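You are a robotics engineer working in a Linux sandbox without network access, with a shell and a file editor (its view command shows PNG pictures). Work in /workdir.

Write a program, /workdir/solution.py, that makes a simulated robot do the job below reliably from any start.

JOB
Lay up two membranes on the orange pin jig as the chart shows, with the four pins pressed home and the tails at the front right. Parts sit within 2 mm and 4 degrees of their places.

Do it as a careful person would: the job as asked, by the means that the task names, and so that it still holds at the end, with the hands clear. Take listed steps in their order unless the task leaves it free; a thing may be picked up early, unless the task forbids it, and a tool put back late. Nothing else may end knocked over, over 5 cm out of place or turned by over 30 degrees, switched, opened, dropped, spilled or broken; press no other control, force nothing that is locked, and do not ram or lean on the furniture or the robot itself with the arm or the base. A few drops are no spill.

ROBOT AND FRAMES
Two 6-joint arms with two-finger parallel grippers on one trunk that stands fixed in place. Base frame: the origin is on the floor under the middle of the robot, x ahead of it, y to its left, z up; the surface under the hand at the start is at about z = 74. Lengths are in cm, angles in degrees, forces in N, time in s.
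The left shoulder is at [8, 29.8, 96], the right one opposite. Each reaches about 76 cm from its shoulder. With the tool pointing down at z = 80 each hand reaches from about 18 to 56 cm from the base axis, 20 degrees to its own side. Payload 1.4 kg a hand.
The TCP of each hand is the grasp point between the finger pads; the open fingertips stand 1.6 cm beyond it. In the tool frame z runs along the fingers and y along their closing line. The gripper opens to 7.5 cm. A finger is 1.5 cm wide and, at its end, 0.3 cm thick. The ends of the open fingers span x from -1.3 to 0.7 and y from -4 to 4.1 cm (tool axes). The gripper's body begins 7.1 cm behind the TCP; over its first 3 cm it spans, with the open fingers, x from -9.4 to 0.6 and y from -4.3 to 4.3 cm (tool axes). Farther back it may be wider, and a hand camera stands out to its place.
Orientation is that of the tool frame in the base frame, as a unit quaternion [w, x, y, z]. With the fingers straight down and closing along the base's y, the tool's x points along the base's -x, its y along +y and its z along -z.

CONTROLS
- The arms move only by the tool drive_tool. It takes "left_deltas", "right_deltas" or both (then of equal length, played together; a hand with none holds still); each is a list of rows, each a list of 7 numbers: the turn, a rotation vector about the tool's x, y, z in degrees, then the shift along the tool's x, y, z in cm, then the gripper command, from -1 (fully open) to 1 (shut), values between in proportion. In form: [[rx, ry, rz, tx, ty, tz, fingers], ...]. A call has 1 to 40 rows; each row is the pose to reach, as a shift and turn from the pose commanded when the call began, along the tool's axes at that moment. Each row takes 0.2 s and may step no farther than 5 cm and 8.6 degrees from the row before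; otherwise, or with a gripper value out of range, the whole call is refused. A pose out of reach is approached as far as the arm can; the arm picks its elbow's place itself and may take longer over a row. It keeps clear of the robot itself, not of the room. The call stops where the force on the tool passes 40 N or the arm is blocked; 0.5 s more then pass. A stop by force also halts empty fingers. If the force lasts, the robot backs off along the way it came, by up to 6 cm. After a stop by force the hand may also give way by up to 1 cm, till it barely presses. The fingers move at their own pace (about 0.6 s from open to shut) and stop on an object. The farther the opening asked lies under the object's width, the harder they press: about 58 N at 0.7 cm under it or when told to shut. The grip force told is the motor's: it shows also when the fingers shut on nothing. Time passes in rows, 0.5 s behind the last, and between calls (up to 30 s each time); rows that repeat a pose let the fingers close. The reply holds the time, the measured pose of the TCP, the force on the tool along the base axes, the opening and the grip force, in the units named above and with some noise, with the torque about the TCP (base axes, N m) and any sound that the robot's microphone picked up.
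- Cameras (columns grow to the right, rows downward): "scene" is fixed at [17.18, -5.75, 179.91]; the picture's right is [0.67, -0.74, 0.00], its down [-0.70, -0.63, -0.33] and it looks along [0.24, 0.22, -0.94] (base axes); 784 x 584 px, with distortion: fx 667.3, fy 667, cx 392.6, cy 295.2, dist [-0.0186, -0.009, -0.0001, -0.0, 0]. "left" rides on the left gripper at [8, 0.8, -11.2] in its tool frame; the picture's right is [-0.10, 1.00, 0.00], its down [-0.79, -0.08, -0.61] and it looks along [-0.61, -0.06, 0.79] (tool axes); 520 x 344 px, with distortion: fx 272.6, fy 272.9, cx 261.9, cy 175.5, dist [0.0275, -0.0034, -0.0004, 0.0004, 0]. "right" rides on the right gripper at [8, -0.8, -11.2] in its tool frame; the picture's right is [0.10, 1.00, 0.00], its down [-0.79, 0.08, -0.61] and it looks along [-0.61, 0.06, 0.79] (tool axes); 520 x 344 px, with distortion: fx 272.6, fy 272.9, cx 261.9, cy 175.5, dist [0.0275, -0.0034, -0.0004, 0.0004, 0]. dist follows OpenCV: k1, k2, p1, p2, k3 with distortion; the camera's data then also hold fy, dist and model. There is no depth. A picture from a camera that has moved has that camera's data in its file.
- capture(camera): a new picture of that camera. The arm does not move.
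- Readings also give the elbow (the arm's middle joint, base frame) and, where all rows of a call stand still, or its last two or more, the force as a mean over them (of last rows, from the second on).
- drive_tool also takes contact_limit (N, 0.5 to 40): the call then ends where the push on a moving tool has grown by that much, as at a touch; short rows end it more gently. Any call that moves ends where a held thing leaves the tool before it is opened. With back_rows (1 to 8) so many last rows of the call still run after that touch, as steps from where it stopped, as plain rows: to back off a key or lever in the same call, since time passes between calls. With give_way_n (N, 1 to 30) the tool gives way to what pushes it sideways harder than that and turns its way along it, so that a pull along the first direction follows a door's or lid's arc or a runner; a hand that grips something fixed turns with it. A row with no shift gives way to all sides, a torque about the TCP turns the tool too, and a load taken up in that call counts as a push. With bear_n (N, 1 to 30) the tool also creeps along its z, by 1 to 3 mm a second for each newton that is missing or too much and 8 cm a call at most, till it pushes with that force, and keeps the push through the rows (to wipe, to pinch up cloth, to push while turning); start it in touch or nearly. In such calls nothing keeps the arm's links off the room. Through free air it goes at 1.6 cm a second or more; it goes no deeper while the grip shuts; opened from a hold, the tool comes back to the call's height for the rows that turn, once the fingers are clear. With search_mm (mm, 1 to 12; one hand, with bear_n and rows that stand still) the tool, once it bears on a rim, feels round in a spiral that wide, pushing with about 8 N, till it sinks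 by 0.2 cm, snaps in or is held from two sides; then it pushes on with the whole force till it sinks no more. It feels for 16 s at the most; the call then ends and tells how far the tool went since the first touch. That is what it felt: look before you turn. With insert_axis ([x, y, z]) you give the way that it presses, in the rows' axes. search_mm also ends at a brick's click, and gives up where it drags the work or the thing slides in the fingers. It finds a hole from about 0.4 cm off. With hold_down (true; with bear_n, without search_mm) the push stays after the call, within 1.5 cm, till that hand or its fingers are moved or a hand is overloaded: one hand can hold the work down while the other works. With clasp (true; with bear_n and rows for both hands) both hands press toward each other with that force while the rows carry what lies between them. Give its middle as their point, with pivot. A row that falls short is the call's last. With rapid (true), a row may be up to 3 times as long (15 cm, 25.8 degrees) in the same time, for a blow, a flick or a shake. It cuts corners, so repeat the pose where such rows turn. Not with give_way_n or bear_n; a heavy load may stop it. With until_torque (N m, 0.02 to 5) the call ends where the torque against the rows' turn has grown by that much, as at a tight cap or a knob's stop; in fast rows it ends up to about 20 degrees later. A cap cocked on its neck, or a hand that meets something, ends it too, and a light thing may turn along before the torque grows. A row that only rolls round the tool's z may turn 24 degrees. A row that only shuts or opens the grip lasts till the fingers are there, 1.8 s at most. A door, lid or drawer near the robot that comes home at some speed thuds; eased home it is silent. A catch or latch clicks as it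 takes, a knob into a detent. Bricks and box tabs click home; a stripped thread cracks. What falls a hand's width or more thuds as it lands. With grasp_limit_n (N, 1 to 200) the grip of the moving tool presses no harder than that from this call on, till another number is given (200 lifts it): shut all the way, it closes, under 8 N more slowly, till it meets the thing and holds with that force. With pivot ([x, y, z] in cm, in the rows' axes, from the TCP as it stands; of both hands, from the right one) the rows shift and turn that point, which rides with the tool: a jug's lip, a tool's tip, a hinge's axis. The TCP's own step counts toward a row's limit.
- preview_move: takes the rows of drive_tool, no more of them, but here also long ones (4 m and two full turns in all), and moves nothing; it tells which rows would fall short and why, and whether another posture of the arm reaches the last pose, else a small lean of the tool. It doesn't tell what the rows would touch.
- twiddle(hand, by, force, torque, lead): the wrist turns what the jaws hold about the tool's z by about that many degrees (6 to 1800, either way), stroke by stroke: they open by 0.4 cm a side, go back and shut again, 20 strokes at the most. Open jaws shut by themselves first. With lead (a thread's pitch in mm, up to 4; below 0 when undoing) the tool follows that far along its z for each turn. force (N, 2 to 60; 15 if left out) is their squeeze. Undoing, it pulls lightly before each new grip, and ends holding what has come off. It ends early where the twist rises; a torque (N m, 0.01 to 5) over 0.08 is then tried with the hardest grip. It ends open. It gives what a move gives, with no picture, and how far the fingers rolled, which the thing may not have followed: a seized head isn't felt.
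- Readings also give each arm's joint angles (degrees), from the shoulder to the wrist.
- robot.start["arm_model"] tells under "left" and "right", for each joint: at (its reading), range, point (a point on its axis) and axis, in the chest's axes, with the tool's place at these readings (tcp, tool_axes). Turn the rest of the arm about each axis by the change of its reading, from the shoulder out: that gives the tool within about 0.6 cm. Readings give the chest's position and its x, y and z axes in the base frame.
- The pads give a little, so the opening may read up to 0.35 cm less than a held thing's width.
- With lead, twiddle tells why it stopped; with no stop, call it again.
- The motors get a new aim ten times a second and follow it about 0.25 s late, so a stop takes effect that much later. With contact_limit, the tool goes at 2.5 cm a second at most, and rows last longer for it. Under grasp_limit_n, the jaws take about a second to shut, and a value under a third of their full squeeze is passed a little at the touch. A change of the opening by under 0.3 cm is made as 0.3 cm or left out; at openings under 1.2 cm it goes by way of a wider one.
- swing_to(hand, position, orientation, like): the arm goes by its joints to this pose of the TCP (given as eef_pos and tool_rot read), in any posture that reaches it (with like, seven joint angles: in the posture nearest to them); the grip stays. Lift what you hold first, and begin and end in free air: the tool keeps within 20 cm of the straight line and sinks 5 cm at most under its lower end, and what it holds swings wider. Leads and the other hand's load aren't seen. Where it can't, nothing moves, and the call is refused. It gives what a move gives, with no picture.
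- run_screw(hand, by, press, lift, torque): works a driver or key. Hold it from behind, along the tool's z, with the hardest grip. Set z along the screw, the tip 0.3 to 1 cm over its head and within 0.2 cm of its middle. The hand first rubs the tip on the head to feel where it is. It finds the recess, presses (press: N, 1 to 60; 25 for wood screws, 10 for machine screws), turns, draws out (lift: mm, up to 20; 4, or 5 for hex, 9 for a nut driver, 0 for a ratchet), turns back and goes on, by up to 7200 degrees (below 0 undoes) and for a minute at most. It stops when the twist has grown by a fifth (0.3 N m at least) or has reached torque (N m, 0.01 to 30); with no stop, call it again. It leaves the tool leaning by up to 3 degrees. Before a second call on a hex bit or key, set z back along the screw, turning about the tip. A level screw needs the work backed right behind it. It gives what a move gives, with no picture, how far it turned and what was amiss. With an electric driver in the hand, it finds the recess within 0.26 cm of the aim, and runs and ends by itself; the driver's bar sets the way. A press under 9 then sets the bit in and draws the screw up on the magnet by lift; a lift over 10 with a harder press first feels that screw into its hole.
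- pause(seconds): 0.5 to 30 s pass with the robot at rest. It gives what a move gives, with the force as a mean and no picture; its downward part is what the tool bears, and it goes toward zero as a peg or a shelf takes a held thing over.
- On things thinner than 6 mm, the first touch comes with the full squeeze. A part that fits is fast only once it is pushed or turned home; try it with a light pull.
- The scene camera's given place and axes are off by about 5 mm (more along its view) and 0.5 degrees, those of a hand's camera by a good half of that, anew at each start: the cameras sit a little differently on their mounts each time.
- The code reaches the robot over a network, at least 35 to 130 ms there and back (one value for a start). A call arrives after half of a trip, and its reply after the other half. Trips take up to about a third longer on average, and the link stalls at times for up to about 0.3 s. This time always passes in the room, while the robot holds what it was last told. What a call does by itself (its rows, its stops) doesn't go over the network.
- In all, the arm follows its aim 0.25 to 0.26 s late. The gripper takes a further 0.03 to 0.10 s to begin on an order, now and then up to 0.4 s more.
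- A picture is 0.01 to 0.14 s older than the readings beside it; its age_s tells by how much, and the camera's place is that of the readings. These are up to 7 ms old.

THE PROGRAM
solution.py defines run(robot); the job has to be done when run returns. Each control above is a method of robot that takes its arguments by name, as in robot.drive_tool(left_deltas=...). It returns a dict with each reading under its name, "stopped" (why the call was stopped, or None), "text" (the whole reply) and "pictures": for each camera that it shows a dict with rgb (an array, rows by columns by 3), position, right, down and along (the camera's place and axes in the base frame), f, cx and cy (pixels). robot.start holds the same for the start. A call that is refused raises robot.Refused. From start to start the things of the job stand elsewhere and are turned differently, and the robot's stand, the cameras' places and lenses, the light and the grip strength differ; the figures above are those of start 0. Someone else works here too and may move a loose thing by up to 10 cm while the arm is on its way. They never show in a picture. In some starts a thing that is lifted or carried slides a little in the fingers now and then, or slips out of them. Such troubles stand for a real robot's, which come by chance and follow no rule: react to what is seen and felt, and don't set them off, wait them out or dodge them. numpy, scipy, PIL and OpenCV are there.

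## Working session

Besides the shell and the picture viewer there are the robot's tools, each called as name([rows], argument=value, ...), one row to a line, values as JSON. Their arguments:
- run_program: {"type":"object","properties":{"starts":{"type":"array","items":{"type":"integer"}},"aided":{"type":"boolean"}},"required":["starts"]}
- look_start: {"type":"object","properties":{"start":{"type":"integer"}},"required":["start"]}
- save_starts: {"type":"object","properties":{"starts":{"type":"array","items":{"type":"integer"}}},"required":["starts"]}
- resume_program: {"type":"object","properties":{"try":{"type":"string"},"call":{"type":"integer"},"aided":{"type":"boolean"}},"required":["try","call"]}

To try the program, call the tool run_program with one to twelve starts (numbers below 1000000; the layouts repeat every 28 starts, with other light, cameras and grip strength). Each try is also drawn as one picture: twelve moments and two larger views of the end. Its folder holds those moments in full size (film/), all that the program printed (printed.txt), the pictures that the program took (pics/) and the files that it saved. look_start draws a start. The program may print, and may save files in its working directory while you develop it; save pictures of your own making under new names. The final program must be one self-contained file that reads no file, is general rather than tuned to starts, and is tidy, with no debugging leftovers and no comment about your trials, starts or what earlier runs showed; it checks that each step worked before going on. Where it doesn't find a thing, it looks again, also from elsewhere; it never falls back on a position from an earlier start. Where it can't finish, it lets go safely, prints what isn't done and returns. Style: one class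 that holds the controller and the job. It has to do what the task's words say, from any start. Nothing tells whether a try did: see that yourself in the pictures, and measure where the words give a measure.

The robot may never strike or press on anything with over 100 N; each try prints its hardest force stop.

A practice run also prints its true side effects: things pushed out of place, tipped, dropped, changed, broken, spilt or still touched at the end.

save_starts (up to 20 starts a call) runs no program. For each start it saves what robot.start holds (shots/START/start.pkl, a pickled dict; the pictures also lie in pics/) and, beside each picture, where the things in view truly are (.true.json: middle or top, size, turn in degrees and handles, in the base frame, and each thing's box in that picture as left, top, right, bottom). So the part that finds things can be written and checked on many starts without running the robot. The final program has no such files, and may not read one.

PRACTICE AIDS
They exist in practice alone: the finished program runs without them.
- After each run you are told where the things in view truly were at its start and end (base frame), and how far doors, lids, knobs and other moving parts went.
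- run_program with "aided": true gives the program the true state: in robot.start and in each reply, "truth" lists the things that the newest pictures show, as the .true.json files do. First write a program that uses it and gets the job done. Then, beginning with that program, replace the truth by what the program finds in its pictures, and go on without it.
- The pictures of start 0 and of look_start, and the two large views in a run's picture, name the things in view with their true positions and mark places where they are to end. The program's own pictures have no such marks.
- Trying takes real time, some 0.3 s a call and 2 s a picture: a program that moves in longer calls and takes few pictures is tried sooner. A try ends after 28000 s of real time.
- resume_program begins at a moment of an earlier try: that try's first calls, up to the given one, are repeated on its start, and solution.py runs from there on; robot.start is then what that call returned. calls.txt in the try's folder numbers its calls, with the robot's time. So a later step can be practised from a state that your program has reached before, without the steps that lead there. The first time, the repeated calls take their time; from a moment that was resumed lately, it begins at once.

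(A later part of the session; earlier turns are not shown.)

View /workdir/pics/a.png

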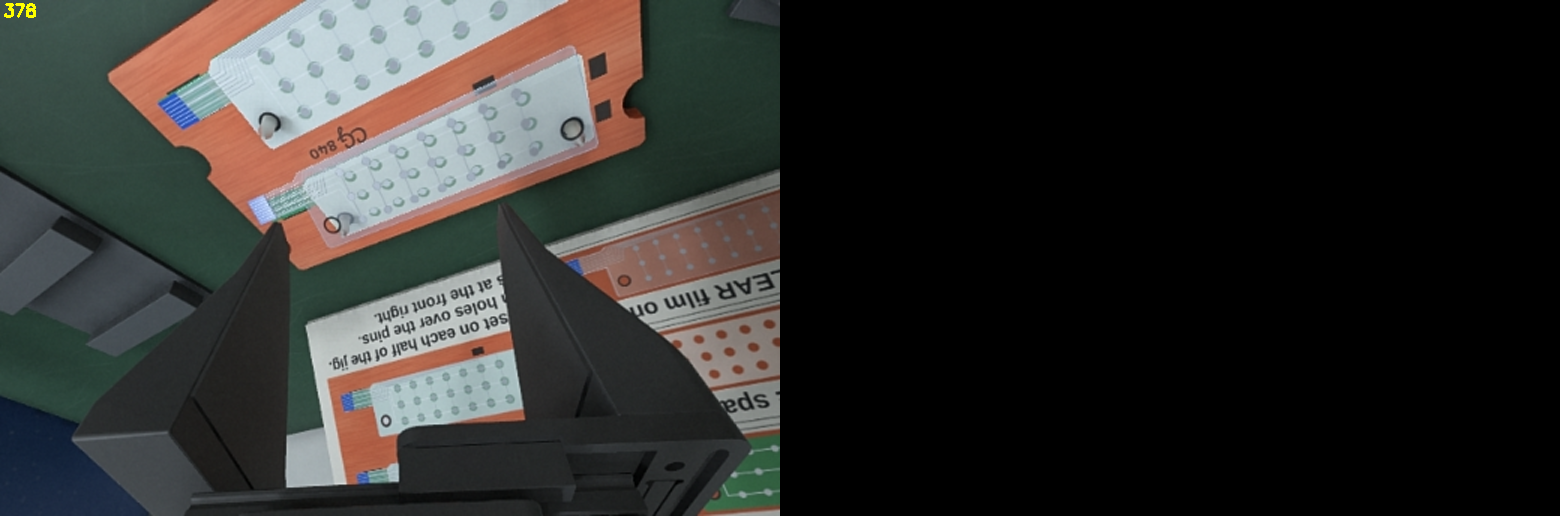

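```bash
cd /workdir && wc -l p1_vision.py p2_arm.py p3_job.py && cat p3_job.py
```

```text
  521 p1_vision.py
  104 p2_arm.py
 1138 p3_job.py
 1763 total


# ---------------------------------------------------------------- the job

TRAVEL_Z, CARRY_Z = 81.9, 78.7          # the lowest point of an empty and of a loaded hand between places
BODY_X, BODY_Z = 16.7, 86.0             # the hands keep ahead of the trunk, or above it
FILM_SQUEEZE, PIN_SQUEEZE, FULL_SQUEEZE = 10, 25, 200
TOUCH, REST_PUSH, PIN_PUSH = 5, 18, 28
FILM_GAP, PIN_GAP, FALLEN_GAP = 7.0, 2.6, 2.0       # openings of the fingers round a film and a pin
FILM_STOP = 4.5                         # jaws that miss a film's edges stop here, before they can turn it over
LAG = 1.2                               # how far pushing fingertips trail the hand, whose wrist is soft
NUDGE = 4.3                             # how far the jig or a rest is pulled to bring it within reach
BUSHES = [shift(*half) @ shift(*hole) for half in HALVES[::-1] for hole in HOLES]
CLEAN_SPOTS = [shift(-1.2, y) for y in (1.3, -3, -6, 5)]            # on the jig, away from its marks and bushes
FOOT = shift(-1.5, 0, 0.4) @ turn(y=90)                             # of a fallen pin, with z toward its point
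TRIES = 12
LEANS = sorted((abs(roll) / 3 + 2 * abs(pitch), roll, pitch)        # of a film over its pins: cost, roll, pitch
               for roll in (0, 5, -5, 10, -10, 15, -15) for pitch in (0, 3, -3))
FILM_GRIPS = sorted((abs(x) / 3 + (depth < 0.8) + abs(pitch) / 10 + abs(roll) / 2, x, depth, heading, pitch, roll)
                    for x in (0, -2.5, 2.5, -5, 5) for depth in (0.55, 0.85) for heading in (0, 180)
                    for pitch in (0, 10, 20, 28, -10, -20) for roll in (0, 5, -5, 10, -10))
FILM_POINTS = np.array([(x, y, 0) for x in np.linspace(-9, 9, 13) for y in (-2.8, -1.9, 0, 1.9, 2.8)])


class MembraneJob:
    """Drives both arms by what their cameras see, sets the pins and lays up the films."""

    def __init__(self, robot):
        self.robot, self.state = robot, robot.start
        chest = np.array(robot.start["chest position"], float)
        self.hands = [SimpleNamespace(name=name, side=side, arm=arm_geometry(robot.start["arm_model"][name], chest),
                                      error=np.eye(4), gauged=False, parked=False, width=OPEN, load=None, mounts=[],
                                      watched=None)
                      for name, side in (("left", 1), ("right", -1))]
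        for hand in self.hands:
            hand.mount = inv(make_view(robot.start["pictures"][hand.name]).pose) @ self.reading(hand)
            hand.lens, hand.shoulder = self.see(hand, robot.start), shift(*hand.arm.base)
        self.parts = []
        self.front, self.wall = 30.0, 42.0      # between these x there is table, with nothing tall on it
        self.sockets = list(SOCKETS)    # those that may still hold a pin
        self.lost = None                # where a pin has left the hand
        self.sides = itertools.cycle(((-35, 35), (-60, 5), (-5, 60)))       # from which to look for it
        self.pins = []                  # the bushes whose pins are home
        self.laid = [0, 0]              # how many films lie on each half
        self.seat = None                # the block's pose in the jig's frame, while it stands there

    # ------------------------------------------------------------ moving

    def reading(self, hand):
        w, x, y, z = self.state[hand.name + "_tool_rot"]
        return pose(Rotation.from_quat([x, y, z, w]).as_matrix(), self.state[hand.name + "_eef_pos"])

    def opening(self, hand):
        return self.state[hand.name + "_width"]

    def tool(self, hand):
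        """Where the tool is: its reading, less the error that the camera has shown."""
        read = self.reading(hand)
        return pose(hand.error[:3, :3] @ read[:3, :3], read[:3, 3] + hand.error[:3, 3])

    @staticmethod
    def aim(hand, goal):
        """The reading at which the tool is at `goal`."""
        return pose(hand.error[:3, :3].T @ goal[:3, :3], goal[:3, 3] - hand.error[:3, 3])

    def slack(self, hand, goal, width):
        """Positive where the arm can take this pose, clear of the trunk; in degrees, roughly."""
        aim = self.aim(hand, goal)
        points = apply(aim, hand_points(width))
        gap = np.maximum(points[:, 0] - BODY_X, np.minimum(points[:, 2] - BODY_Z, points[:, 0] - 11)).min()
        return min(joints_for(hand.arm, aim)[1], 10 * gap)

    def overhang(self, points):
        """How far each point lies beyond the free space in front of the chart."""
        return points[:, 0] - self.wall - 0.35 * (points[:, 2] - TABLE_Z)

    def strain(self, hand, goals, width):
        """The cost of working at these poses: none with room to spare, endless beyond the arm's limits."""
        slack = min(self.slack(hand, goal, width) for goal in goals)
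        points = apply(goals[0], hand_points(width))
        clear = (self.overhang(points) < 0) | (points[:, 2] < TABLE_Z + 5)
        aside = self.known("jig") and abs(goals[0][1, 3] - self.known("jig")[0].frame[1, 3]) > 24
        return max(0, 13 - slack) ** 2 / 25 if slack > 1 and (aside or clear.all()) else np.inf

    def clearance(self, points, margin=0.0, but=None):
        """How high each point is above what lies under it.  Things count as wider by the margin."""
        solids = [(part.frame, box) for part in self.parts if part is not but for box in SOLIDS[part.kind]]
        solids += [(frame, SEATED_PIN) for frame in self.seated_pins()]
        frames, boxes = (np.array(column) for column in zip(*solids))
        x, y, z = ((points - frames[:, None, :3, 3]) @ frames[:, :3, :3]).T
        x0, x1, y0, y1, top = boxes.T
        over = (x > x0 - margin) & (x < x1 + margin) & (y > y0 - margin) & (y < y1 + margin)
        return np.minimum(np.where(over, z - top, np.inf).min(1), points[:, 2] - TABLE_Z)

    def room(self, tool, width, margin, but=None):
        """How far each of the two fingers could sink from this pose."""
        return self.clearance(apply(tool, finger_points(width)), margin, but).reshape(-1, 2).min(0)

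    def within_reach(self, hand, goal, spare=1):
        """The pose itself, or else the nearest one at its height that the arm can take."""
        out = goal[:2, 3] - hand.arm.base[:2]
        for step in sorted(np.arange(-30, 12, 0.75), key=abs):
            moved = shift(*(step * out / norm(out))) @ goal
            if self.slack(hand, moved, hand.width) > spare:
                return moved
        return goal

    def drive(self, hand, goal=None, width=None, step=3.5, wait=0, **options):
        """Move in a straight line; then `wait` rows stand still."""
        hand.width = hand.width if width is None else width
        hand.parked = False
        start = self.reading(hand)
        path = poses_between(hand.arm, start, start if goal is None else self.aim(hand, goal), step)
        rows = [[*rotation_vector(move).tolist(), *move[:3, 3].tolist(), 1 - 2 * hand.width / OPEN]
                for move in inv(start) @ path[:22]]
        self.state = self.robot.drive_tool(**{hand.name + "_deltas": rows + rows[-1:] * wait}, **options)
        if hand.load and not self.holds(hand, hand.load.kind):
            self.note("slipped", hand.load.kind, self.opening(hand), self.tool(hand)[:3, 3])
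            self.unload(hand)
        elif len(path) > len(rows) and not self.state["stopped"] and "out of reach" not in self.state["text"]:
            self.drive(hand, goal, step=step, wait=wait, **options)

    def press(self, hand, force, goal=None, **options):
        """Bear straight down with this force, standing still or on the way to `goal`."""
        downward = self.tool(hand)[:3, :3].T @ (0, 0, -1)
        self.drive(hand, goal, step=0.5, bear_n=force, insert_axis=downward.tolist(), **options)

    def shut_on_ground(self, hand, width, squeeze):
        """Shut the fingers with their tips sliding over what is under them."""
        self.press(hand, TOUCH, wait=6)
        self.press(hand, TOUCH, width=width, wait=6, grasp_limit_n=squeeze)

    def holds(self, hand, kind):
        """Whether a part of this kind is between the shut fingers."""
        return -0.5 < self.opening(hand) - GRIP_WIDTHS[kind] < 0.5

    def unload(self, hand):
        """Note that the load has left the hand, and where."""
        load, hand.load = hand.load, None
        last = self.tool(hand) @ load.frame
        if load.kind in LAYERS:
            self.add(load.kind, flattened(last, PLATE_Z), loose=True)
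        elif load.kind == "block":
            self.add("block", flattened(last, (load.origin @ load.frame)[2, 3]))
        else:
            self.lost = shift(*last[:2, 3], PLATE_Z)

    def travel(self, hand, goal, width=None):
        """Go to a pose, above everything that lies on the table and in front of the chart."""
        for other in self.hands:
            if other is not hand and not other.parked and goal[1, 3] * hand.side < 40:
                self.park(other)
        start, load, hand.watched = self.tool(hand), hand.load, None
        outline, floor = hand_points(OPEN), TRAVEL_Z
        if load:
            underside = load.frame @ shift(z=(TABLE_Z - PLATE_Z) * (load.kind == "block"))
            outline = np.vstack([hand_points(hand.width), apply(underside, footprint(load.kind))])
            floor, width = CARRY_Z, None

        def lift(poses, back):
            points = np.vstack([apply(tool, outline) for tool in poses])
            return shift(-back * max(0.0, self.overhang(points).max() + 1), 0, max(0.0, floor - points[:, 2].min()))

        way = [lift([end], False) @ end for end in (start, goal)]
        if distance(start, goal) > 12 or norm(rotation_vector(inv(start) @ goal)) > 25:
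            ends = [self.within_reach(hand, lift([end], True) @ end) for end in way]
            ends = lift(poses_between(hand.arm, *ends, 4), True) @ ends
            tightest = min(poses_between(hand.arm, *ends, 4), key=lambda tool: self.slack(hand, tool, hand.width))
            detour = [self.within_reach(hand, tightest, 4)] * bool(self.slack(hand, tightest, hand.width) < 0)
            way[1:1] = [ends[0], *detour, ends[1]]
        for count, point in enumerate(way + [goal]):
            point = self.within_reach(hand, point)
            move = inv(self.tool(hand)) @ point
            if hand.load is load and (norm(move[:3, 3]) > 0.8 or norm(rotation_vector(move)) > 3):
                self.drive(hand, point, width if count else None)
        if width is not None and abs(self.opening(hand) - width) > 0.3:
            self.drive(hand, width=width, wait=1)

    def rise(self, hand, height):
        self.drive(hand, shift(z=height) @ self.tool(hand), step=1.0)

    def let_go(self, hand, width):
        if hand.load:
            self.unload(hand)
        self.drive(hand, width=width, wait=2)
        self.rise(hand, 3)

    def put_down(self, hand):
        """Set the load down at its resting place; a pin's is given in the jig's frame, and found by touch."""
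        def over(height):
            return shift(z=height) @ (self.part("jig").frame if is_pin else np.eye(4)) @ hand.load.origin

        is_pin = hand.load and hand.load.kind == "pin"
        if hand.load:
            self.rise(hand, 1)
        if hand.load:
            self.travel(hand, over(5))
        for height in (2, 0.7 if is_pin else 0.1):
            if hand.load:
                self.gauge(hand, self.see(hand))
                self.drive(hand, over(height), step=0.6, wait=1)
        if hand.load and is_pin:
            self.press(hand, TOUCH, wait=8)
            self.note("set down", (self.tool(hand) @ hand.load.frame)[:3, 3] if hand.load else 0, (self.tool(hand) @ hand.load.frame)[:3, 2] if hand.load else 0, self.state[hand.name + "_force"], self.state[hand.name + "_wrist_torque"])
        if hand.load:
            lean = tilt_of(self.tool(hand) @ hand.load.frame)
            self.let_go(hand, min(OPEN, self.opening(hand) + 1.5))
            if is_pin and lean < 20:
                self.add("pin", self.lost, loose=True)
                self.lost = None

    def park(self, hand):
        if not hand.parked:
            self.travel(hand, shift(25, 45 * hand.side, 98) @ DOWN)
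            hand.parked = True

    # ------------------------------------------------------------ looking

    def see(self, hand, reply=None):
        """A picture of a hand's camera.  The first few with open fingers show how it sits on its mount."""
        view = make_view((reply or self.robot.capture(camera=hand.name))["pictures"][hand.name])
        view.tool = hand.mount
        if len(hand.mounts) < 5 and not hand.load and self.opening(hand) > FILM_GAP - 0.2:
            mount = find_fingers(view, self.opening(hand))
            if mount is not None:
                hand.mounts.append(mount[:3, 3])
                view.tool = hand.mount = pose(mount[:3, :3], np.median(hand.mounts, axis=0))
        view.pose = self.tool(hand) @ inv(view.tool)
        hide_fingers(view, view.tool, self.opening(hand))
        if hand.load and hand.load.kind in LAYERS:
            self.measure_load(hand.load, view)
        return view

    def measure_load(self, load, view):
        """See whether the held film has slid in the fingers, and hide it in the picture."""
        fits = []
        for tip, sink in ((0, 0), (0, -0.5), (5, 0), (-5, 0), (10, 0), (-10, 0), (17, 0), (-17, 0)):
            tipped = shift(z=1.1) @ turn(y=tip) @ shift(z=-1.1)
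            fit = track(view, view.tool @ tipped @ load.frame @ shift(z=sink), MODELS[load.kind],
                        (2, 4, 1, 0.4, 0.15, 0.4), signed=False)
            if fit and fit.fit > 0.5:
                fit.score -= abs(tip) + 6 * abs(sink)
                fits.append(fit)
        fit = best_fit(fits)
        self.note("load", load.kind, *(("fit %.2f" % fit.fit, np.array(fit.share), (inv(view.tool @ load.frame) @ fit.frame)[:3, 3], rotation_vector(inv(view.tool @ load.frame) @ fit.frame)) if fit else ("not seen",)))
        if fit:
            load.frame = inv(view.tool) @ fit.frame
        hide(view, view.tool @ load.frame, MODELS[load.kind][:, :3])

    def add(self, kind, frame, loose=False):
        self.parts.append(SimpleNamespace(kind=kind, frame=frame, loose=loose, rest=None, moved=0, lag=0.7, misses=0, votes=1))
        return self.parts[-1]

    def forget(self, part):
        self.parts = [other for other in self.parts if other is not part]

    def known(self, *kinds):
        return [part for part in self.parts if part.kind in kinds]

    def rest_near(self, film):
        return next((rest for rest in self.known("rest") if distance(rest.frame, film.frame) < 21), None)

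    def films_on(self, rest):
        return [film for film in self.known(*LAYERS) if film.rest is rest and not film.loose]

    def lacking(self, kind):
        """How many parts of this kind the job still needs and has not found."""
        if kind in LAYERS:
            held = sum(hand.load.kind == kind for hand in self.hands if hand.load)
< truncated lines 275-843 >
...   jig, pin = self.part("jig"), hand.load
        heading = self.pin_heading(hand, jig.frame @ bush, pitch)[1]
        spots = np.array(list(itertools.product(np.linspace(-0.5, 0.5, 21), repeat=2)))
        doubt = spots @ turn(z=heading)[:2, :2] / (0.22, 0.13)      # the jaws centre the pin in one direction only
        chances = 1 / (1 + (doubt ** 2).sum(1)) ** 2

        def over(spot, height):
            return jig.frame @ bush @ level(*spot, height, heading) @ inv(pin.frame)

        def touches():
            return self.state[hand.name + "_force"][2] > 20

        def look():
            if not (hand.load and self.measure(hand, jig)):
                return None
            place = (inv(jig.frame @ bush) @ self.tool(hand) @ pin.frame)[:3, 3]
            if place[2] > 0.15 and touches():       # the pin has slid out of the fingers a little
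                pin.frame, place[2] = pin.frame @ shift(z=-place[2]), 0
            return place

        self.travel(hand, over((0, 0), CARRY_Z - PLATE_Z))
        foot = look()
        if foot is None or norm(foot[:2]) > 3:
            return False
        for attempt in range(2 * TRIES):
            spot = spots[chances.argmax()]
            for height in (1.3, 0.5, 0.3, 0.25, 0.2, 0.2)[attempt > 0:]:
                if foot is None or foot[2] < -0.15 or (0.08 < foot[2] < 0.5 and norm(foot[:2] - spot) < 0.1):
                    break
                self.drive(hand, over(spot, height), step=1.5, wait=1)
                foot = look()
            self.note("over bush", spot, foot)
            for _ in range(2):
                if foot is not None and foot[2] > -0.15 and not touches():
                    self.drive(hand, over(spot, -0.35), step=0.3, wait=1)
                    foot = look()
                    self.note("pecked", foot, self.state[hand.name + "_force"])
            if foot is None:
                return False
            if foot[2] < -0.15 or attempt % 4 == 3:
                self.press(hand, PIN_PUSH, wait=9, search_mm=4 if foot[2] < -0.15 else 7)
                snapped = "snap" in self.state["text"]
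                foot = look()
                self.note("pressed", snapped, foot)
                if foot is None or snapped or foot[2] < 0.15 - PIN_DEPTH:
                    return snapped or foot is not None
            chances *= 1 - 0.9 * np.exp(-((spots - foot[:2]) ** 2).sum(1) / 0.13 ** 2)
            self.rise(hand, 1.2 - foot[2])
            foot = look()
        return False

    def bring_pin(self, index):
        """Take a standing pin to a bush; True if it is home there."""
        plan = self.plan_pin(BUSHES[index])
        if plan is None:
            if not self.nudge_jig(self.nearer_hand(self.part("jig").frame @ BUSHES[index]).shoulder):
                raise RuntimeError("a pin is out of reach")
            return False
        hand = plan.hand
        self.note("pin plan", index, plan.part.kind, hand.name, plan.pitch, plan.socket, round(plan.cost, 1))
        self.take_pin(plan)
        if hand.load and self.press_pin(hand, BUSHES[index], plan.pitch):
            self.pins.append(index)
            self.let_go(hand, PIN_GAP)
            self.lost = None
        elif hand.load:
            self.put_down(hand)
            self.look_at(hand, self.part("jig"))
        return index in self.pins

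    def set_pin(self, index):
        """Get a pin home in this bush, wherever it has to be fetched from."""
        for _ in range(3 * TRIES):
            for pin in self.known(*PINS):
                pin.misses += 1
                if pin.misses > 2:
                    self.forget(pin)
                    self.lost = pin.frame
            if self.lost is not None or not (self.sockets or self.known(*PINS)):
                self.look_for_pin()
            elif self.known("fallen"):
                self.move_fallen(self.part("fallen"))
            elif self.bring_pin(index):
                return
        raise RuntimeError("a pin could not be set")

    # ------------------------------------------------------------ films

    def half(self, index):
        return self.part("jig").frame @ shift(*HALVES[index])

    def waiting(self, kind):
        """The halves on which a film of this kind comes next."""
        return [index for index, count in enumerate(self.laid) if count == LAYERS.index(kind)]

    def plan_lean(self, hand, place, grip):
        """The cost of the best lean of a film, held by `grip`, over a place, and that lean as a pose."""
        best = (np.inf, np.eye(4))
        for cost, roll, pitch in LEANS:
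            lean = shift(y=HOLES[0][1]) @ turn(roll, pitch) @ shift(y=-HOLES[0][1])
            cost += 8 * max(0.0, dip(lean @ grip) - 1.3)
            if cost < best[0] and abs((lean @ grip)[2, 1]) < 0.27:
                cost += self.strain(hand, [place @ shift(z=height) @ lean @ grip for height in (1, 3)], FILM_GAP)
                best = min(best, (cost, lean), key=lambda entry: entry[0])
        return best

    def plan_film(self, hand, film, index, frame):
        """The easiest grip with which a hand can take a film from this pose to a half of the jig."""
        best = SimpleNamespace(cost=np.inf, film=film, index=index)
        if max(distance(place, hand.shoulder) for place in (frame, self.half(index))) > 70:
            return best
        for cost, x, depth, heading, pitch, roll in FILM_GRIPS:
            if cost >= best.cost:
                break
            tool = frame @ grip_pose(x, 0, heading, pitch, roll)
            cost += self.strain(hand, [shift(z=height) @ tool for height in (-depth, 1.5)], FILM_GAP)
            if cost >= best.cost:
                continue
            rooms = np.minimum(self.room(tool, FILM_WIDTH, 0.1, film), self.room(tool, FILM_GAP, 0.1, film) + 0.25)
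            grounded, sink = rooms.min() < depth + 0.1, min(depth, *rooms)
            grip = grip_pose(x, -sink, heading, pitch, roll)
            bites = -apply(grip, [(0, side * FILM_WIDTH / 2, 1.6) for side in (-1, 1)])[:, 2]
            if bites.min() < (-0.2 if grounded else 0.25):
                continue
            hovering = np.minimum(0.3 - bites, rooms - sink - 0.15).max()   # neither under the edge nor on the ground
            cost += grounded + (bites.min() < 0.25) + 20 * np.clip(hovering, 0, 0.3)
            cost += 3 * (self.room(tool, FILM_GAP, 0.8, film).min() < sink - 0.6)
            cost += self.plan_lean(hand, self.half(index), grip)[0] if cost < best.cost else 0
            if cost < best.cost:
                best = SimpleNamespace(cost=cost, film=film, index=index, hand=hand, grip=grip, grounded=grounded)
                best.text = (x, round(float(sink), 2), heading, pitch, roll, bool(grounded))  # dev
        return best

    def plan_layer(self, kind):
        """The plan for the film of this kind that is to be laid next."""
        def plan(film, index):
            frame = self.settled(film, film.frame, 0.4 * film.loose)
            return min((self.plan_film(hand, film, index, frame) for hand in self.hands), key=lambda plan: plan.cost)

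        def effort(plan):
            hand = self.hands[int(plan.film.frame[1, 3] < self.half(0)[1, 3])]
            return plan.cost if np.isfinite(plan.cost) else 100 + distance(hand.shoulder, self.half(plan.index))

        if self.lacking(kind) > 0:
            self.look_around(kind)
        choices = [[plan(film, index) for film, index in zip(self.known(kind), order)]
                   for order in itertools.permutations(self.waiting(kind))]
        plans = min(choices, key=lambda plans: sum(map(effort, plans)))
        return min(plans, key=lambda plan: (not plan.film.loose, plan.cost))

    def take_film(self, plan):
        """Grip a film by its long edges.  Where it lies on something, the fingertips slide over that."""
        hand, film = plan.hand, plan.film
        film.misses += 1
        if not self.approach(hand, film, shift(z=0.35 * plan.grounded) @ plan.grip, FILM_GAP):
            return
        if plan.grounded:
            self.shut_on_ground(hand, FILM_STOP, FILM_SQUEEZE)
        else:
            self.drive(hand, width=FILM_STOP, wait=3, grasp_limit_n=FILM_SQUEEZE)
        if not self.holds(hand, film.kind):
            self.note("empty grip", self.opening(hand))
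            self.let_go(hand, FILM_GAP)
            film.loose = True
            self.look_at(hand, film)
            return
        self.forget(film)
        frame = inv(self.tool(hand)) @ film.frame
        frame = shift(y=-(frame @ shift(inv(frame)[0, 3]))[1, 3]) @ frame
        hand.load = SimpleNamespace(kind=film.kind, frame=frame, origin=self.tool(hand))
        self.see(hand)
        self.rise(hand, 2)

    def thread_film(self, hand, index):
        """Line the held film up over a half and lower its holes onto the pins."""
        jig, film = self.part("jig"), hand.load

        def over(height):
            lean = self.plan_lean(hand, self.half(index), inv(film.frame))[1]
            return self.half(index) @ shift(z=height) @ lean @ inv(film.frame)

        def look():
            if hand.load and self.measure(hand, jig):
                self.note("holes", (apply(inv(self.half(index)) @ self.tool(hand) @ film.frame, np.c_[HOLES, (0, 0)]) - np.c_[HOLES, (0, 0)]).ravel())
                return holes_off(inv(self.half(index)) @ self.tool(hand) @ film.frame)
            return None

        self.travel(hand, over(CARRY_Z - PLATE_Z + 1))
        for attempt in range(TRIES):
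            off = look()
            if off is None or off.aside > 4:
                return False
            if off.aside > 0.15 + 0.02 * attempt or off.lower > 3.1:
                self.drive(hand, over(2.7), step=1.5, wait=1)
                continue
            low = max(0.6, dip(shift(z=-PLATE_Z) @ over(0)) + 0.2)
            for _ in range(2):
                self.drive(hand, over(low), step=0.5, wait=1)
                off = look()
                if off is None:
                    return False
                if off.aside > 0.35 or off.upper < low + 0.3:
                    break
            if off.aside < 0.35 and off.upper < max(1.85, low + 0.3):
                return True
            self.rise(hand, 2.3)
        return False

    def is_laid(self, view, kind, index):
        """Whether the picture shows a film of this kind flat on the pins of a half."""
        place, fits = inv(view.pose) @ self.part("jig").frame @ laid_pose(kind, index), []
        for left, right in ((0, 0), (1.9, 0), (0, 1.9), (1.9, 1.9)):
            guess = place @ shift(z=(left + right) / 2) @ turn(y=3.6 * (left - right))
            fit = track(view, guess, MODELS[kind], (3, 3, 2, 0.5, 0.5, 0.5), signed=False)
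            self.note("  laid?", left, right, fit and (round(fit.fit, 2), round(fit.score), np.array(fit.share), np.array(list(vars(holes_off(inv(place) @ fit.frame)).values())), kind_fits(view, fit.frame, kind), tail_is_missing(view, fit.frame, kind)))
            if fit and fit.fit > (0.6 if left or right else 0.5) and kind_fits(view, fit.frame, kind):
                fits += [] if tail_is_missing(view, fit.frame, kind) else [fit]
        fit = best_fit(fits)
        off = fit and holes_off(inv(place) @ fit.frame)
        self.note("laid", kind, "fit %.2f" % (fit.fit if fit else 0), off and np.array(list(vars(off).values())), "[]" * (not fit))
        return bool(fit) and off.aside < 0.5 and off.upper < 0.9

    def check_film(self, hand, film):
        """Look at a film that has left the hand.  It joins a stack if it lies flat on the pins."""
        for index in self.waiting(film.kind):
            for _ in range(2 if distance(film.frame, self.half(index)) < 4 else 0):
                view = self.look_at(hand, self.part("jig"))
                if view and self.is_laid(view, film.kind, index):
                    self.laid[index] += 1
                    self.forget(film)
                    return True
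                hand = self.hands[hand is self.hands[0]]
        self.look_at(hand, film)
        return False

    def lay_film(self, kind):
        """Bring one film of this kind onto a half that waits for it."""
        for _ in range(TRIES):
            plan = self.plan_layer(kind)
            for _ in range(TRIES):
                if not self.ease(plan):
                    break
                plan = self.plan_layer(kind)
            if not np.isfinite(plan.cost):
                break
            self.note("film plan", kind, plan.hand.name, plan.index, plan.text, plan.film.loose, round(plan.cost, 1))
            hand = plan.hand
            self.take_film(plan)
            for _ in range(3):
                if hand.load and self.thread_film(hand, plan.index):
                    self.let_go(hand, 6.6)
                elif hand.load:
                    self.look_at(hand, self.part("jig"))
            self.put_down(hand)
            if any(film.loose and self.check_film(hand, film) for film in self.known(kind)):
                return
        raise RuntimeError(f"a {kind} film could not be laid")

    # ------------------------------------------------------------ the whole job

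    def prepare(self):
        """Find everything, and let each hand learn its error from the jig."""
        self.look_around("jig", "block", *LAYERS)
        for green in self.known("green"):
            films = [min(self.known(kind), key=lambda film: distance(film.frame, green.frame)) for kind in LAYERS]
            middle = np.median([(inv(green.frame) @ film.frame)[1, 3] for film in films])
            rest = self.add("rest", green.frame @ shift(y=RIB_PITCH * round(middle / RIB_PITCH)))
            for film in films:
                place = inv(rest.frame) @ film.frame
                film.rib = level(0, RIB_PITCH * round(place[1, 3] / RIB_PITCH), 0, 180 * (place[0, 0] < 0))
                film.rest, film.loose = rest, distance(place, film.rib) > 3
            self.follow(green)
        for hand in self.hands[::-1]:
            for _ in range(3):
                if self.look_at(hand, self.part("jig")):
                    break
        self.wall = max(self.wall, apply(self.part("jig").frame, footprint("jig"))[:, 0].max() + 2)
        self.front = min(apply(part.frame, footprint(part.kind))[:, 0].min() for part in self.known("block", "rest"))

    def jig_is_turned(self):
        return abs(wrap(yaw_of(self.part("jig").frame) - JIG_YAW)) > 30

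    def run(self):
        try:
            self.prepare()
            for index in range(len(BUSHES)):
                self.set_pin(index)
            if self.jig_is_turned():
                self.turn_jig()
            for kind in LAYERS:
                while self.waiting(kind):
                    self.lay_film(kind)
        except (RuntimeError, self.robot.Refused) as trouble:
            print("Not finished:", trouble)
        for hand in self.hands:
            self.put_down(hand)
            self.park(hand)


def run(robot):
    MembraneJob(robot).run()
```

```bash
cd /workdir && sed -n 275,560p p3_job.py
```

```text
        for part in self.known("jig", "block", *LAYERS):
            hide(view, inv(view.pose) @ part.frame, footprint(part.kind, 1))
        for kind in ("jig", "white", "green", "clear", "block"):
            height = REST_Z if kind in LAYERS else PLATE_Z
            while self.lacking(kind) > 0:
                fit = find(view, kind, level(*middle, height, 0), radius, np.arange(-180, 180, 4.0),
                           self.model_of(kind, np.array([0, 0, 100])), spread)
                self.note("survey", kind, fit and (round(fit.fit, 2), round(fit.shown, 2), (view.pose @ fit.frame)[:3, 3], yaw_of(view.pose @ fit.frame)))
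                if not fit or (min(fit.fit, fit.shown) < 0.8 if kind == "block" else fit.fit < 0.62 or fit.shown < 0.5):
                    break
                self.add(kind, flattened(view.pose @ fit.frame, height), kind in LAYERS and bool(self.known("rest")))
                hide(view, fit.frame, footprint(kind))

    def look_around(self, *kinds):
        """Look with the scene camera, then with the hands, till the parts of these kinds are found."""
        for hand in self.hands:
            self.park(hand)
        self.survey(make_view(self.robot.capture(camera="scene")["pictures"]["scene"]), (46, 10), (30, 60))
        for x, y, side in [(x, y, side) for y in (8, 38) for side in (1, -1) for x in (26, 38)]:
            if all(self.lacking(kind) <= 0 for kind in kinds):
                return
            hand = self.hands[side < 0]
            self.travel(hand, shift(x, side * y, 98) @ DOWN, OPEN)
            self.survey(self.see(hand), (x + 10, side * y), (22, 28), 4)
        lost = [kind for kind in kinds if self.lacking(kind) > 0]
        if lost:
            raise RuntimeError("could not find: " + ", ".join(lost))

    def part(self, kind):
        if not self.known(kind):
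            self.look_around(kind)
        return self.known(kind)[0]

    def model_of(self, kind, eye):
        """The edges of a part as seen from `eye`; on the jig, laid films take the place of what they cover."""
        model = MODELS[kind]
        for height in (0, 0.6, 1.2) if kind == "jig" and self.seat is not None else ():
            sight = model[:, :3] + (eye - model[:, :3]) * height / eye[2]
            model = model[~covers("block", apply(inv(self.seat), sight).T, 0.5)]
        for index, (x, y) in enumerate(HALVES if kind == "jig" else ()):
            if self.laid[index]:
                covered = (abs(model[:, 1] - y) < 3.0) & (model[:, 0] - x > -9.1) & (model[:, 5] != OUTLINE)
                model = np.vstack([model[~covered], laid_edges(LAYERS[min(self.laid[index], 2) - 1], index)])
        return model

    def hide_twins(self, view, film):
        """Hide the other films of a film's kind, laid or not."""
        twins = [other.frame for other in self.known(film.kind) if other is not film]
        twins += [jig.frame @ laid_pose(film.kind, index) for jig in self.known("jig")
                  for index, count in enumerate(self.laid) if count > LAYERS.index(film.kind)]
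        for frame in twins:
            hide(view, inv(view.pose) @ frame, footprint(film.kind))

    def measure(self, hand, part, view=None):
        """Find a part with a hand's camera.  The tilt and height of the jig or block show the arm's error."""
        view = view or self.see(hand)
        if part.kind in PINS:
            return self.measure_pin(hand, part, view)
        yaws = np.arange(-44, 45, 4.0)
        if part.kind in LAYERS or (part.kind == "jig" and not self.pins):
            yaws = np.r_[yaws, yaws + 180]
        if part.loose:
            self.hide_twins(view, part)
        fit, model = None, self.model_of(part.kind, (inv(part.frame) @ view.pose)[:3, 3])
        steady = hand.watched is part
        guesses = [(part.frame, 0), (part.frame, 5)]
        if part.loose:
            guesses += [(part.frame, 10)] + [(flattened(part.frame, PLATE_Z + 1) @ turn(x=lean), 9) for lean in (23, -23)]
        for near, spread in guesses:
            if not fit or fit.fit < (0.85 if near is part.frame else 0.7):
                fit = best_fit([fit, find(view, part.kind, near, (12, 12), yaws, model, spread, steady)])
        if not fit or fit.fit < 0.55 or fit.hit.sum() < 30:
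            self.note("measure failed", hand.name, part.kind, fit and (fit.fit, fit.hit.sum()))
            return False
        seen, tcp = view.pose @ fit.frame, self.tool(hand)[:3, 3]
        found = flattened(seen, part.frame[2, 3])
        if part.kind in LAYERS:
            correction = np.eye(4)
        elif tilt_of(seen) > 4 + 25 * (fit.fit - 0.6):
            self.note("measure failed by tilt", hand.name, part.kind, fit.fit, tilt_of(seen))
            return False
        elif not hand.gauged and distance(found, part.frame) < 5 and abs(yaw_of(inv(found) @ part.frame)) < 9:
            correction = part.frame @ inv(seen)
        else:
            correction = shift(*tcp) @ pose((found @ inv(seen))[:3, :3]) @ shift(*-tcp)
            correction[2, 3] += (found - correction @ seen)[2, 3]
        self.note("measure", hand.name, part.kind, "fit %.2f n %d" % (fit.fit, fit.hit.sum()), np.array(fit.share), "tilt %.1f" % tilt_of(seen), "d", apply(correction, tcp) - tcp, "moved", (inv(part.frame) @ correction @ seen)[:3, 3], "%.1f" % yaw_of(inv(part.frame) @ correction @ seen), "at", (correction @ seen)[:3, 3], "%.0f" % yaw_of(correction @ seen))
        hand.error = pose(correction[:3, :3] @ hand.error[:3, :3], hand.error[:3, 3] + apply(correction, tcp) - tcp)
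        hand.gauged, hand.watched, part.frame = True, part, correction @ seen
        view.pose = self.tool(hand) @ inv(view.tool)
        if part.rest:
            tilt, off = tilt_of(part.frame), distance(part.frame, part.rest.frame @ part.rib)
            fallen = fit.shown > 0.7 and (tilt > 12 or abs(part.frame[2, 3] - REST_Z) > 1.2 + 0.35 * tilt)
            part.loose = fallen or (part.loose and off > 1.8)
            if not part.loose:
                self.follow(part)
        if part.kind == "jig":
            self.wall = max(self.wall, part.frame[0, 3] + EXTENTS["jig"][2] + 2)
        return True

    def follow(self, film):
        """A film on its rest shows where the rest and the other films on it are."""
        rest = film.rest
        if (inv(rest.frame @ film.rib) @ film.frame)[0, 0] < 0:
            film.rib = film.rib @ turn(z=180)
        rest.frame = flattened(film.frame) @ inv(film.rib)
        for other in self.films_on(rest):
            other.frame = other.frame if other is film else rest.frame @ other.rib

    def shows(self, hand, tool, part):
        """Whether a hand's camera has enough of a part in its picture when the tool is at this pose."""
        points = apply(hand.mount @ inv(tool) @ part.frame, MODELS[part.kind][:, :3])
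        return in_sight(hand.lens, project(hand.lens, points)).sum() > 80

    def gauge(self, hand, view):
        """Learn the arm's error here from the jig or the block, where the picture shows enough of one."""
        for part in self.known("jig", "block"):
            if self.shows(hand, self.tool(hand), part) and self.measure(hand, part, view):
                return

    def view_of(self, hand, frame, aside, height):
        """A picture of a place from this height, with the camera turned aside by so much."""
        above = flattened(frame) @ turn(z=bearing(hand.arm, frame)) @ shift(-2)
        self.travel(hand, self.within_reach(hand, above @ grip_pose(0, height, aside, 10), 14), OPEN)
        return self.see(hand)

    def look_at(self, hand, part):
        """Measure a part from a good height and give the picture; forget the part if it is not there."""
        for aside, height in ((0, 12), (35, 15), (-35, 15)):
            view = self.view_of(hand, part.frame, aside, height)
            if part.loose:
                self.gauge(hand, view)
            if self.measure(hand, part, view):
                return view
        self.forget(part)
        if part.kind == "jig":
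            hand.error, hand.gauged = np.eye(4), False
        return None

    def nearer_hand(self, frame):
        return min(self.hands, key=lambda hand: distance(frame, hand.shoulder))

    def approach(self, hand, part, grip, width):
        """Lower the empty hand to `grip` (a pose in the part's frame), or onto what the part lies on.

        Gives up where the part is not where the grip was planned for."""
        planned, gap, above = part.frame, np.inf, shift(z=7) @ part.frame @ grip
        if part.kind == "jig" and not self.shows(hand, above, part):
            inward = (part.frame - above)[:2, 3]
            self.travel(hand, shift(*(9 * inward / norm(inward)), 2) @ above, width)
            self.measure(hand, part)
        self.travel(hand, shift(z=7) @ part.frame @ grip, width)
        for count, height in enumerate((2.2, 0, 0, 0, 0)):
            blind = part.kind == "jig" and not self.shows(hand, self.tool(hand), part)
            if not (blind or self.measure(hand, part)):
                self.look_at(hand, part)
                return False
            moved, goal = inv(planned) @ part.frame, part.frame @ grip
            turned = norm(rotation_vector(moved)) > (25 if part.kind in PINS else 9 if part.loose else 12)
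            if turned or norm(moved[:2, 3]) > (2.5 if part.loose else 4.5) or self.slack(hand, goal, width) < -1:
                return False
            miss, last_gap = inv(goal) @ self.tool(hand), gap
            gap, aside = (self.tool(hand) - goal)[2, 3], distance(self.tool(hand), goal)
            blocked = count > 2 and gap > max(0.25, last_gap - 0.15)
            if (abs(gap) < 0.2 and aside < 0.2 and norm(rotation_vector(miss)) < 1.5) or blocked or count == 4:
                break
            self.drive(hand, shift(z=height) @ goal, step=1.5, wait=1, **({"contact_limit": 18} if part.loose else {}))
        self.note("approached", count, "%.2f %.2f" % (gap, aside), rotation_vector(miss), blocked, self.state[hand.name + "_force"])
        return aside < 0.5 and gap < 0.7

    # ------------------------------------------------------------ sliding things over the table

    def overlap(self, part, frame):
        """The area that a part at this pose, with a margin, shares with the other things that stand on the table."""
        corners = np.float32(apply(frame, footprint(part.kind, 0.7))[:, :2])
        return sum(cv2.intersectConvexConvex(corners, np.float32(apply(other.frame, footprint(other.kind))[:, :2]))[0]
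                   for other in self.known("jig", "block", "rest") if other is not part)

    def has_room(self, part, goal):
        """Whether a part can slide to a pose without running into anything or off the table."""
        before, after = (apply(frame, footprint(part.kind))[:, 0].max() for frame in (part.frame, goal))
        return goal[0, 3] > self.front + 4 and after < max(self.wall - 0.5, before) and all(
            self.overlap(part, part.frame + share * (goal - part.frame)) < self.overlap(part, part.frame) + 0.1
            for share in (0.25, 0.5, 0.75, 1))

    def plan_stroke(self, part, spots, way):
        """The hand and the pose at one of these spots of a part from which it best moves along `way`; or None."""
        choices = []
        for spot, heading, pitch in itertools.product(spots, range(0, 360, 45), (0, 15, 30)):
            grip = spot @ grip_pose(0, 0, heading, pitch)
            rooms = [self.room(part.frame @ grip, 0, margin).min() for margin in (0.3, 0.7)]
            for hand in self.hands if rooms[0] > -0.35 else ():
                cost = max(self.strain(hand, [shift(*move, height) @ part.frame @ grip for height in (0, 3)], 0)
                           for move in ((0, 0), way))
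                if np.isfinite(cost):
                    blind = sum(not self.shows(hand, shift(z=height) @ part.frame @ grip, part) for height in (0, 7))
                    aside = abs(wrap(heading - bearing(hand.arm, part.frame @ spot)))
                    cost += blind + pitch / 15 + aside / 60 + hand.parked + (rooms[1] < -0.35)
                    cost += 3 * digging(part.frame @ grip, way)
                    choices.append((cost, hand, grip))
        cost, hand, grip = min(choices, key=lambda choice: choice[0], default=(np.inf, None, None))
        self.note("stroke", part.kind, hand and hand.name, hand and grip[:3, 3], way, "%.1f" % cost) if cost <= 7 else 0
        return (hand, grip) if cost <= 7 else None

    def stroke(self, part, spots, way, force=None):
        """Lower the shut fingertips to one of these spots of a part and move them along `way`.

        With a `force` they bear down meanwhile.  False if no hand can get there and reach so far."""
        plan = self.plan_stroke(part, spots, way)
        if plan is None:
            return False
        hand, grip = plan
        if self.approach(hand, part, grip, 0):
            start = part.frame  # dev
            if force:
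                self.press(hand, force, wait=5)
                self.press(hand, force, shift(*way) @ self.tool(hand))
            else:
                lift = 2 * digging(self.tool(hand), way)
                self.drive(hand, shift(*way, lift) @ part.frame @ grip, step=0.6, contact_limit=22)
            self.note("  force", self.state[hand.name + "_force"])
            hand.watched = None
            self.drive(hand, shift(*(-0.5 * way / norm(way)), 4) @ self.tool(hand), step=1.0)
            if not (self.shows(hand, self.tool(hand), part) and self.measure(hand, part)):
                self.look_at(hand, part)
            self.note("pull", (part.frame - start)[:3, 3], "%.1f" % yaw_of(inv(start) @ part.frame))
        return True

    def push_jig(self, goal):
        """Push the jig by its edges to a pose, each time with the stroke that brings it nearest."""
        def cost(frame):
            gap = distance(frame, goal)
            return max(0, abs(yaw_of(inv(frame) @ goal)) - 3) + gap + 0.2 * gap ** 2

        # Each edge spot has its x toward the jig.
        spots = [turn(z=angle) @ shift(-depth, share * (width - 2.3)) for share in (-1, 0, 1)
                 for angle, depth, width in ((0, 13, 8.8), (90, 8.8, 13), (180, 13, 8.8), (270, 8.8, 13))]
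        failures = [0] * len(spots)
        for _ in range(3 * TRIES):
            jig, strokes = self.part("jig"), []
            before = cost(jig.frame)
            self.note("haul", (goal - jig.frame)[:2, 3], "%.0f" % yaw_of(inv(jig.frame) @ goal))
            for index, spot in enumerate(spots):
                start = jig.frame @ spot @ shift(-1.9)
                for angle, length in itertools.product((-25, 0, 25), (1, 2, 3, 5, 7, 10)):
                    way = length * (start @ turn(z=angle))[:2, 0]
                    frame = pushed_jig(jig.frame, spot, way)
                    if (cost(frame) < before - 1.5 * 3 ** failures[index] and start[0, 3] < self.wall
                            and self.has_room(jig, frame)):
                        strokes.append((cost(frame), index, way * (1 + LAG / length) + 1.2 * start[:2, 0]))
            used = next((index for _, index, way in sorted(strokes, key=lambda stroke: stroke[0])
                         if self.stroke(jig, [spots[index] @ shift(-1.9, 0, -0.7)], way)), None)
            if used is None:
                return
            failures[used] += cost(jig.frame) > before - 1

    def move_block(self, goal):
        """Lift the block and set it down at `goal`, either way round."""
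        grips = [(abs(x) / 3 + abs(pitch) / 15, grip_pose(x, -0.7, heading, pitch))
                 for x in (0, 3.5, -3.5) for heading in (0, 180) for pitch in (0, 15, 28, -15)]
        for _ in range(5):
            block = self.part("block")
            if distance(block.frame, goal) < 1.5:
                return
            cost, hand, grip, end = min(
                ((extra + hand.parked + self.strain(hand, [block.frame @ grip, end @ grip], OPEN)
                  + abs(yaw_of(inv(block.frame) @ end)) / 90, hand, grip, end)
                 for hand, (extra, grip), end in itertools.product(self.hands, grips, (goal, goal @ turn(z=180)))),
                key=lambda choice: choice[0])
            self.note("block plan", hand.name, grip[:3, 3], cost)
            if np.isfinite(cost) and self.approach(hand, block, grip, OPEN):
                self.forget(block)
                hand.load = SimpleNamespace(kind="block", frame=inv(grip), origin=end @ grip)
                self.drive(hand, width=0, wait=3, grasp_limit_n=FULL_SQUEEZE)
                self.put_down(hand)
                self.look_at(hand, self.part("block"))
        raise RuntimeError("the pin block could not be moved")

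    def turn_jig(self):
        """Turn the jig round till its tails' end lies to the right.  The block, which is in the way, rides on it."""
        (x, y), home = self.part("jig").frame[:2, 3], self.part("block").frame
        self.move_block(self.part("jig").frame @ level(HALVES[0][0], 0, PLATE_Z - TABLE_Z, 90))
        self.seat = inv(self.part("jig").frame) @ self.part("block").frame
        self.forget(self.part("block"))
        midway = np.clip(np.mean([rest.frame[1, 3] for rest in self.known("rest")]), y - 3, y + 3)
        room = level(min(self.wall - JIG_RADIUS - 1.5, self.front + JIG_RADIUS - 3), midway, PLATE_Z, JIG_YAW)
```

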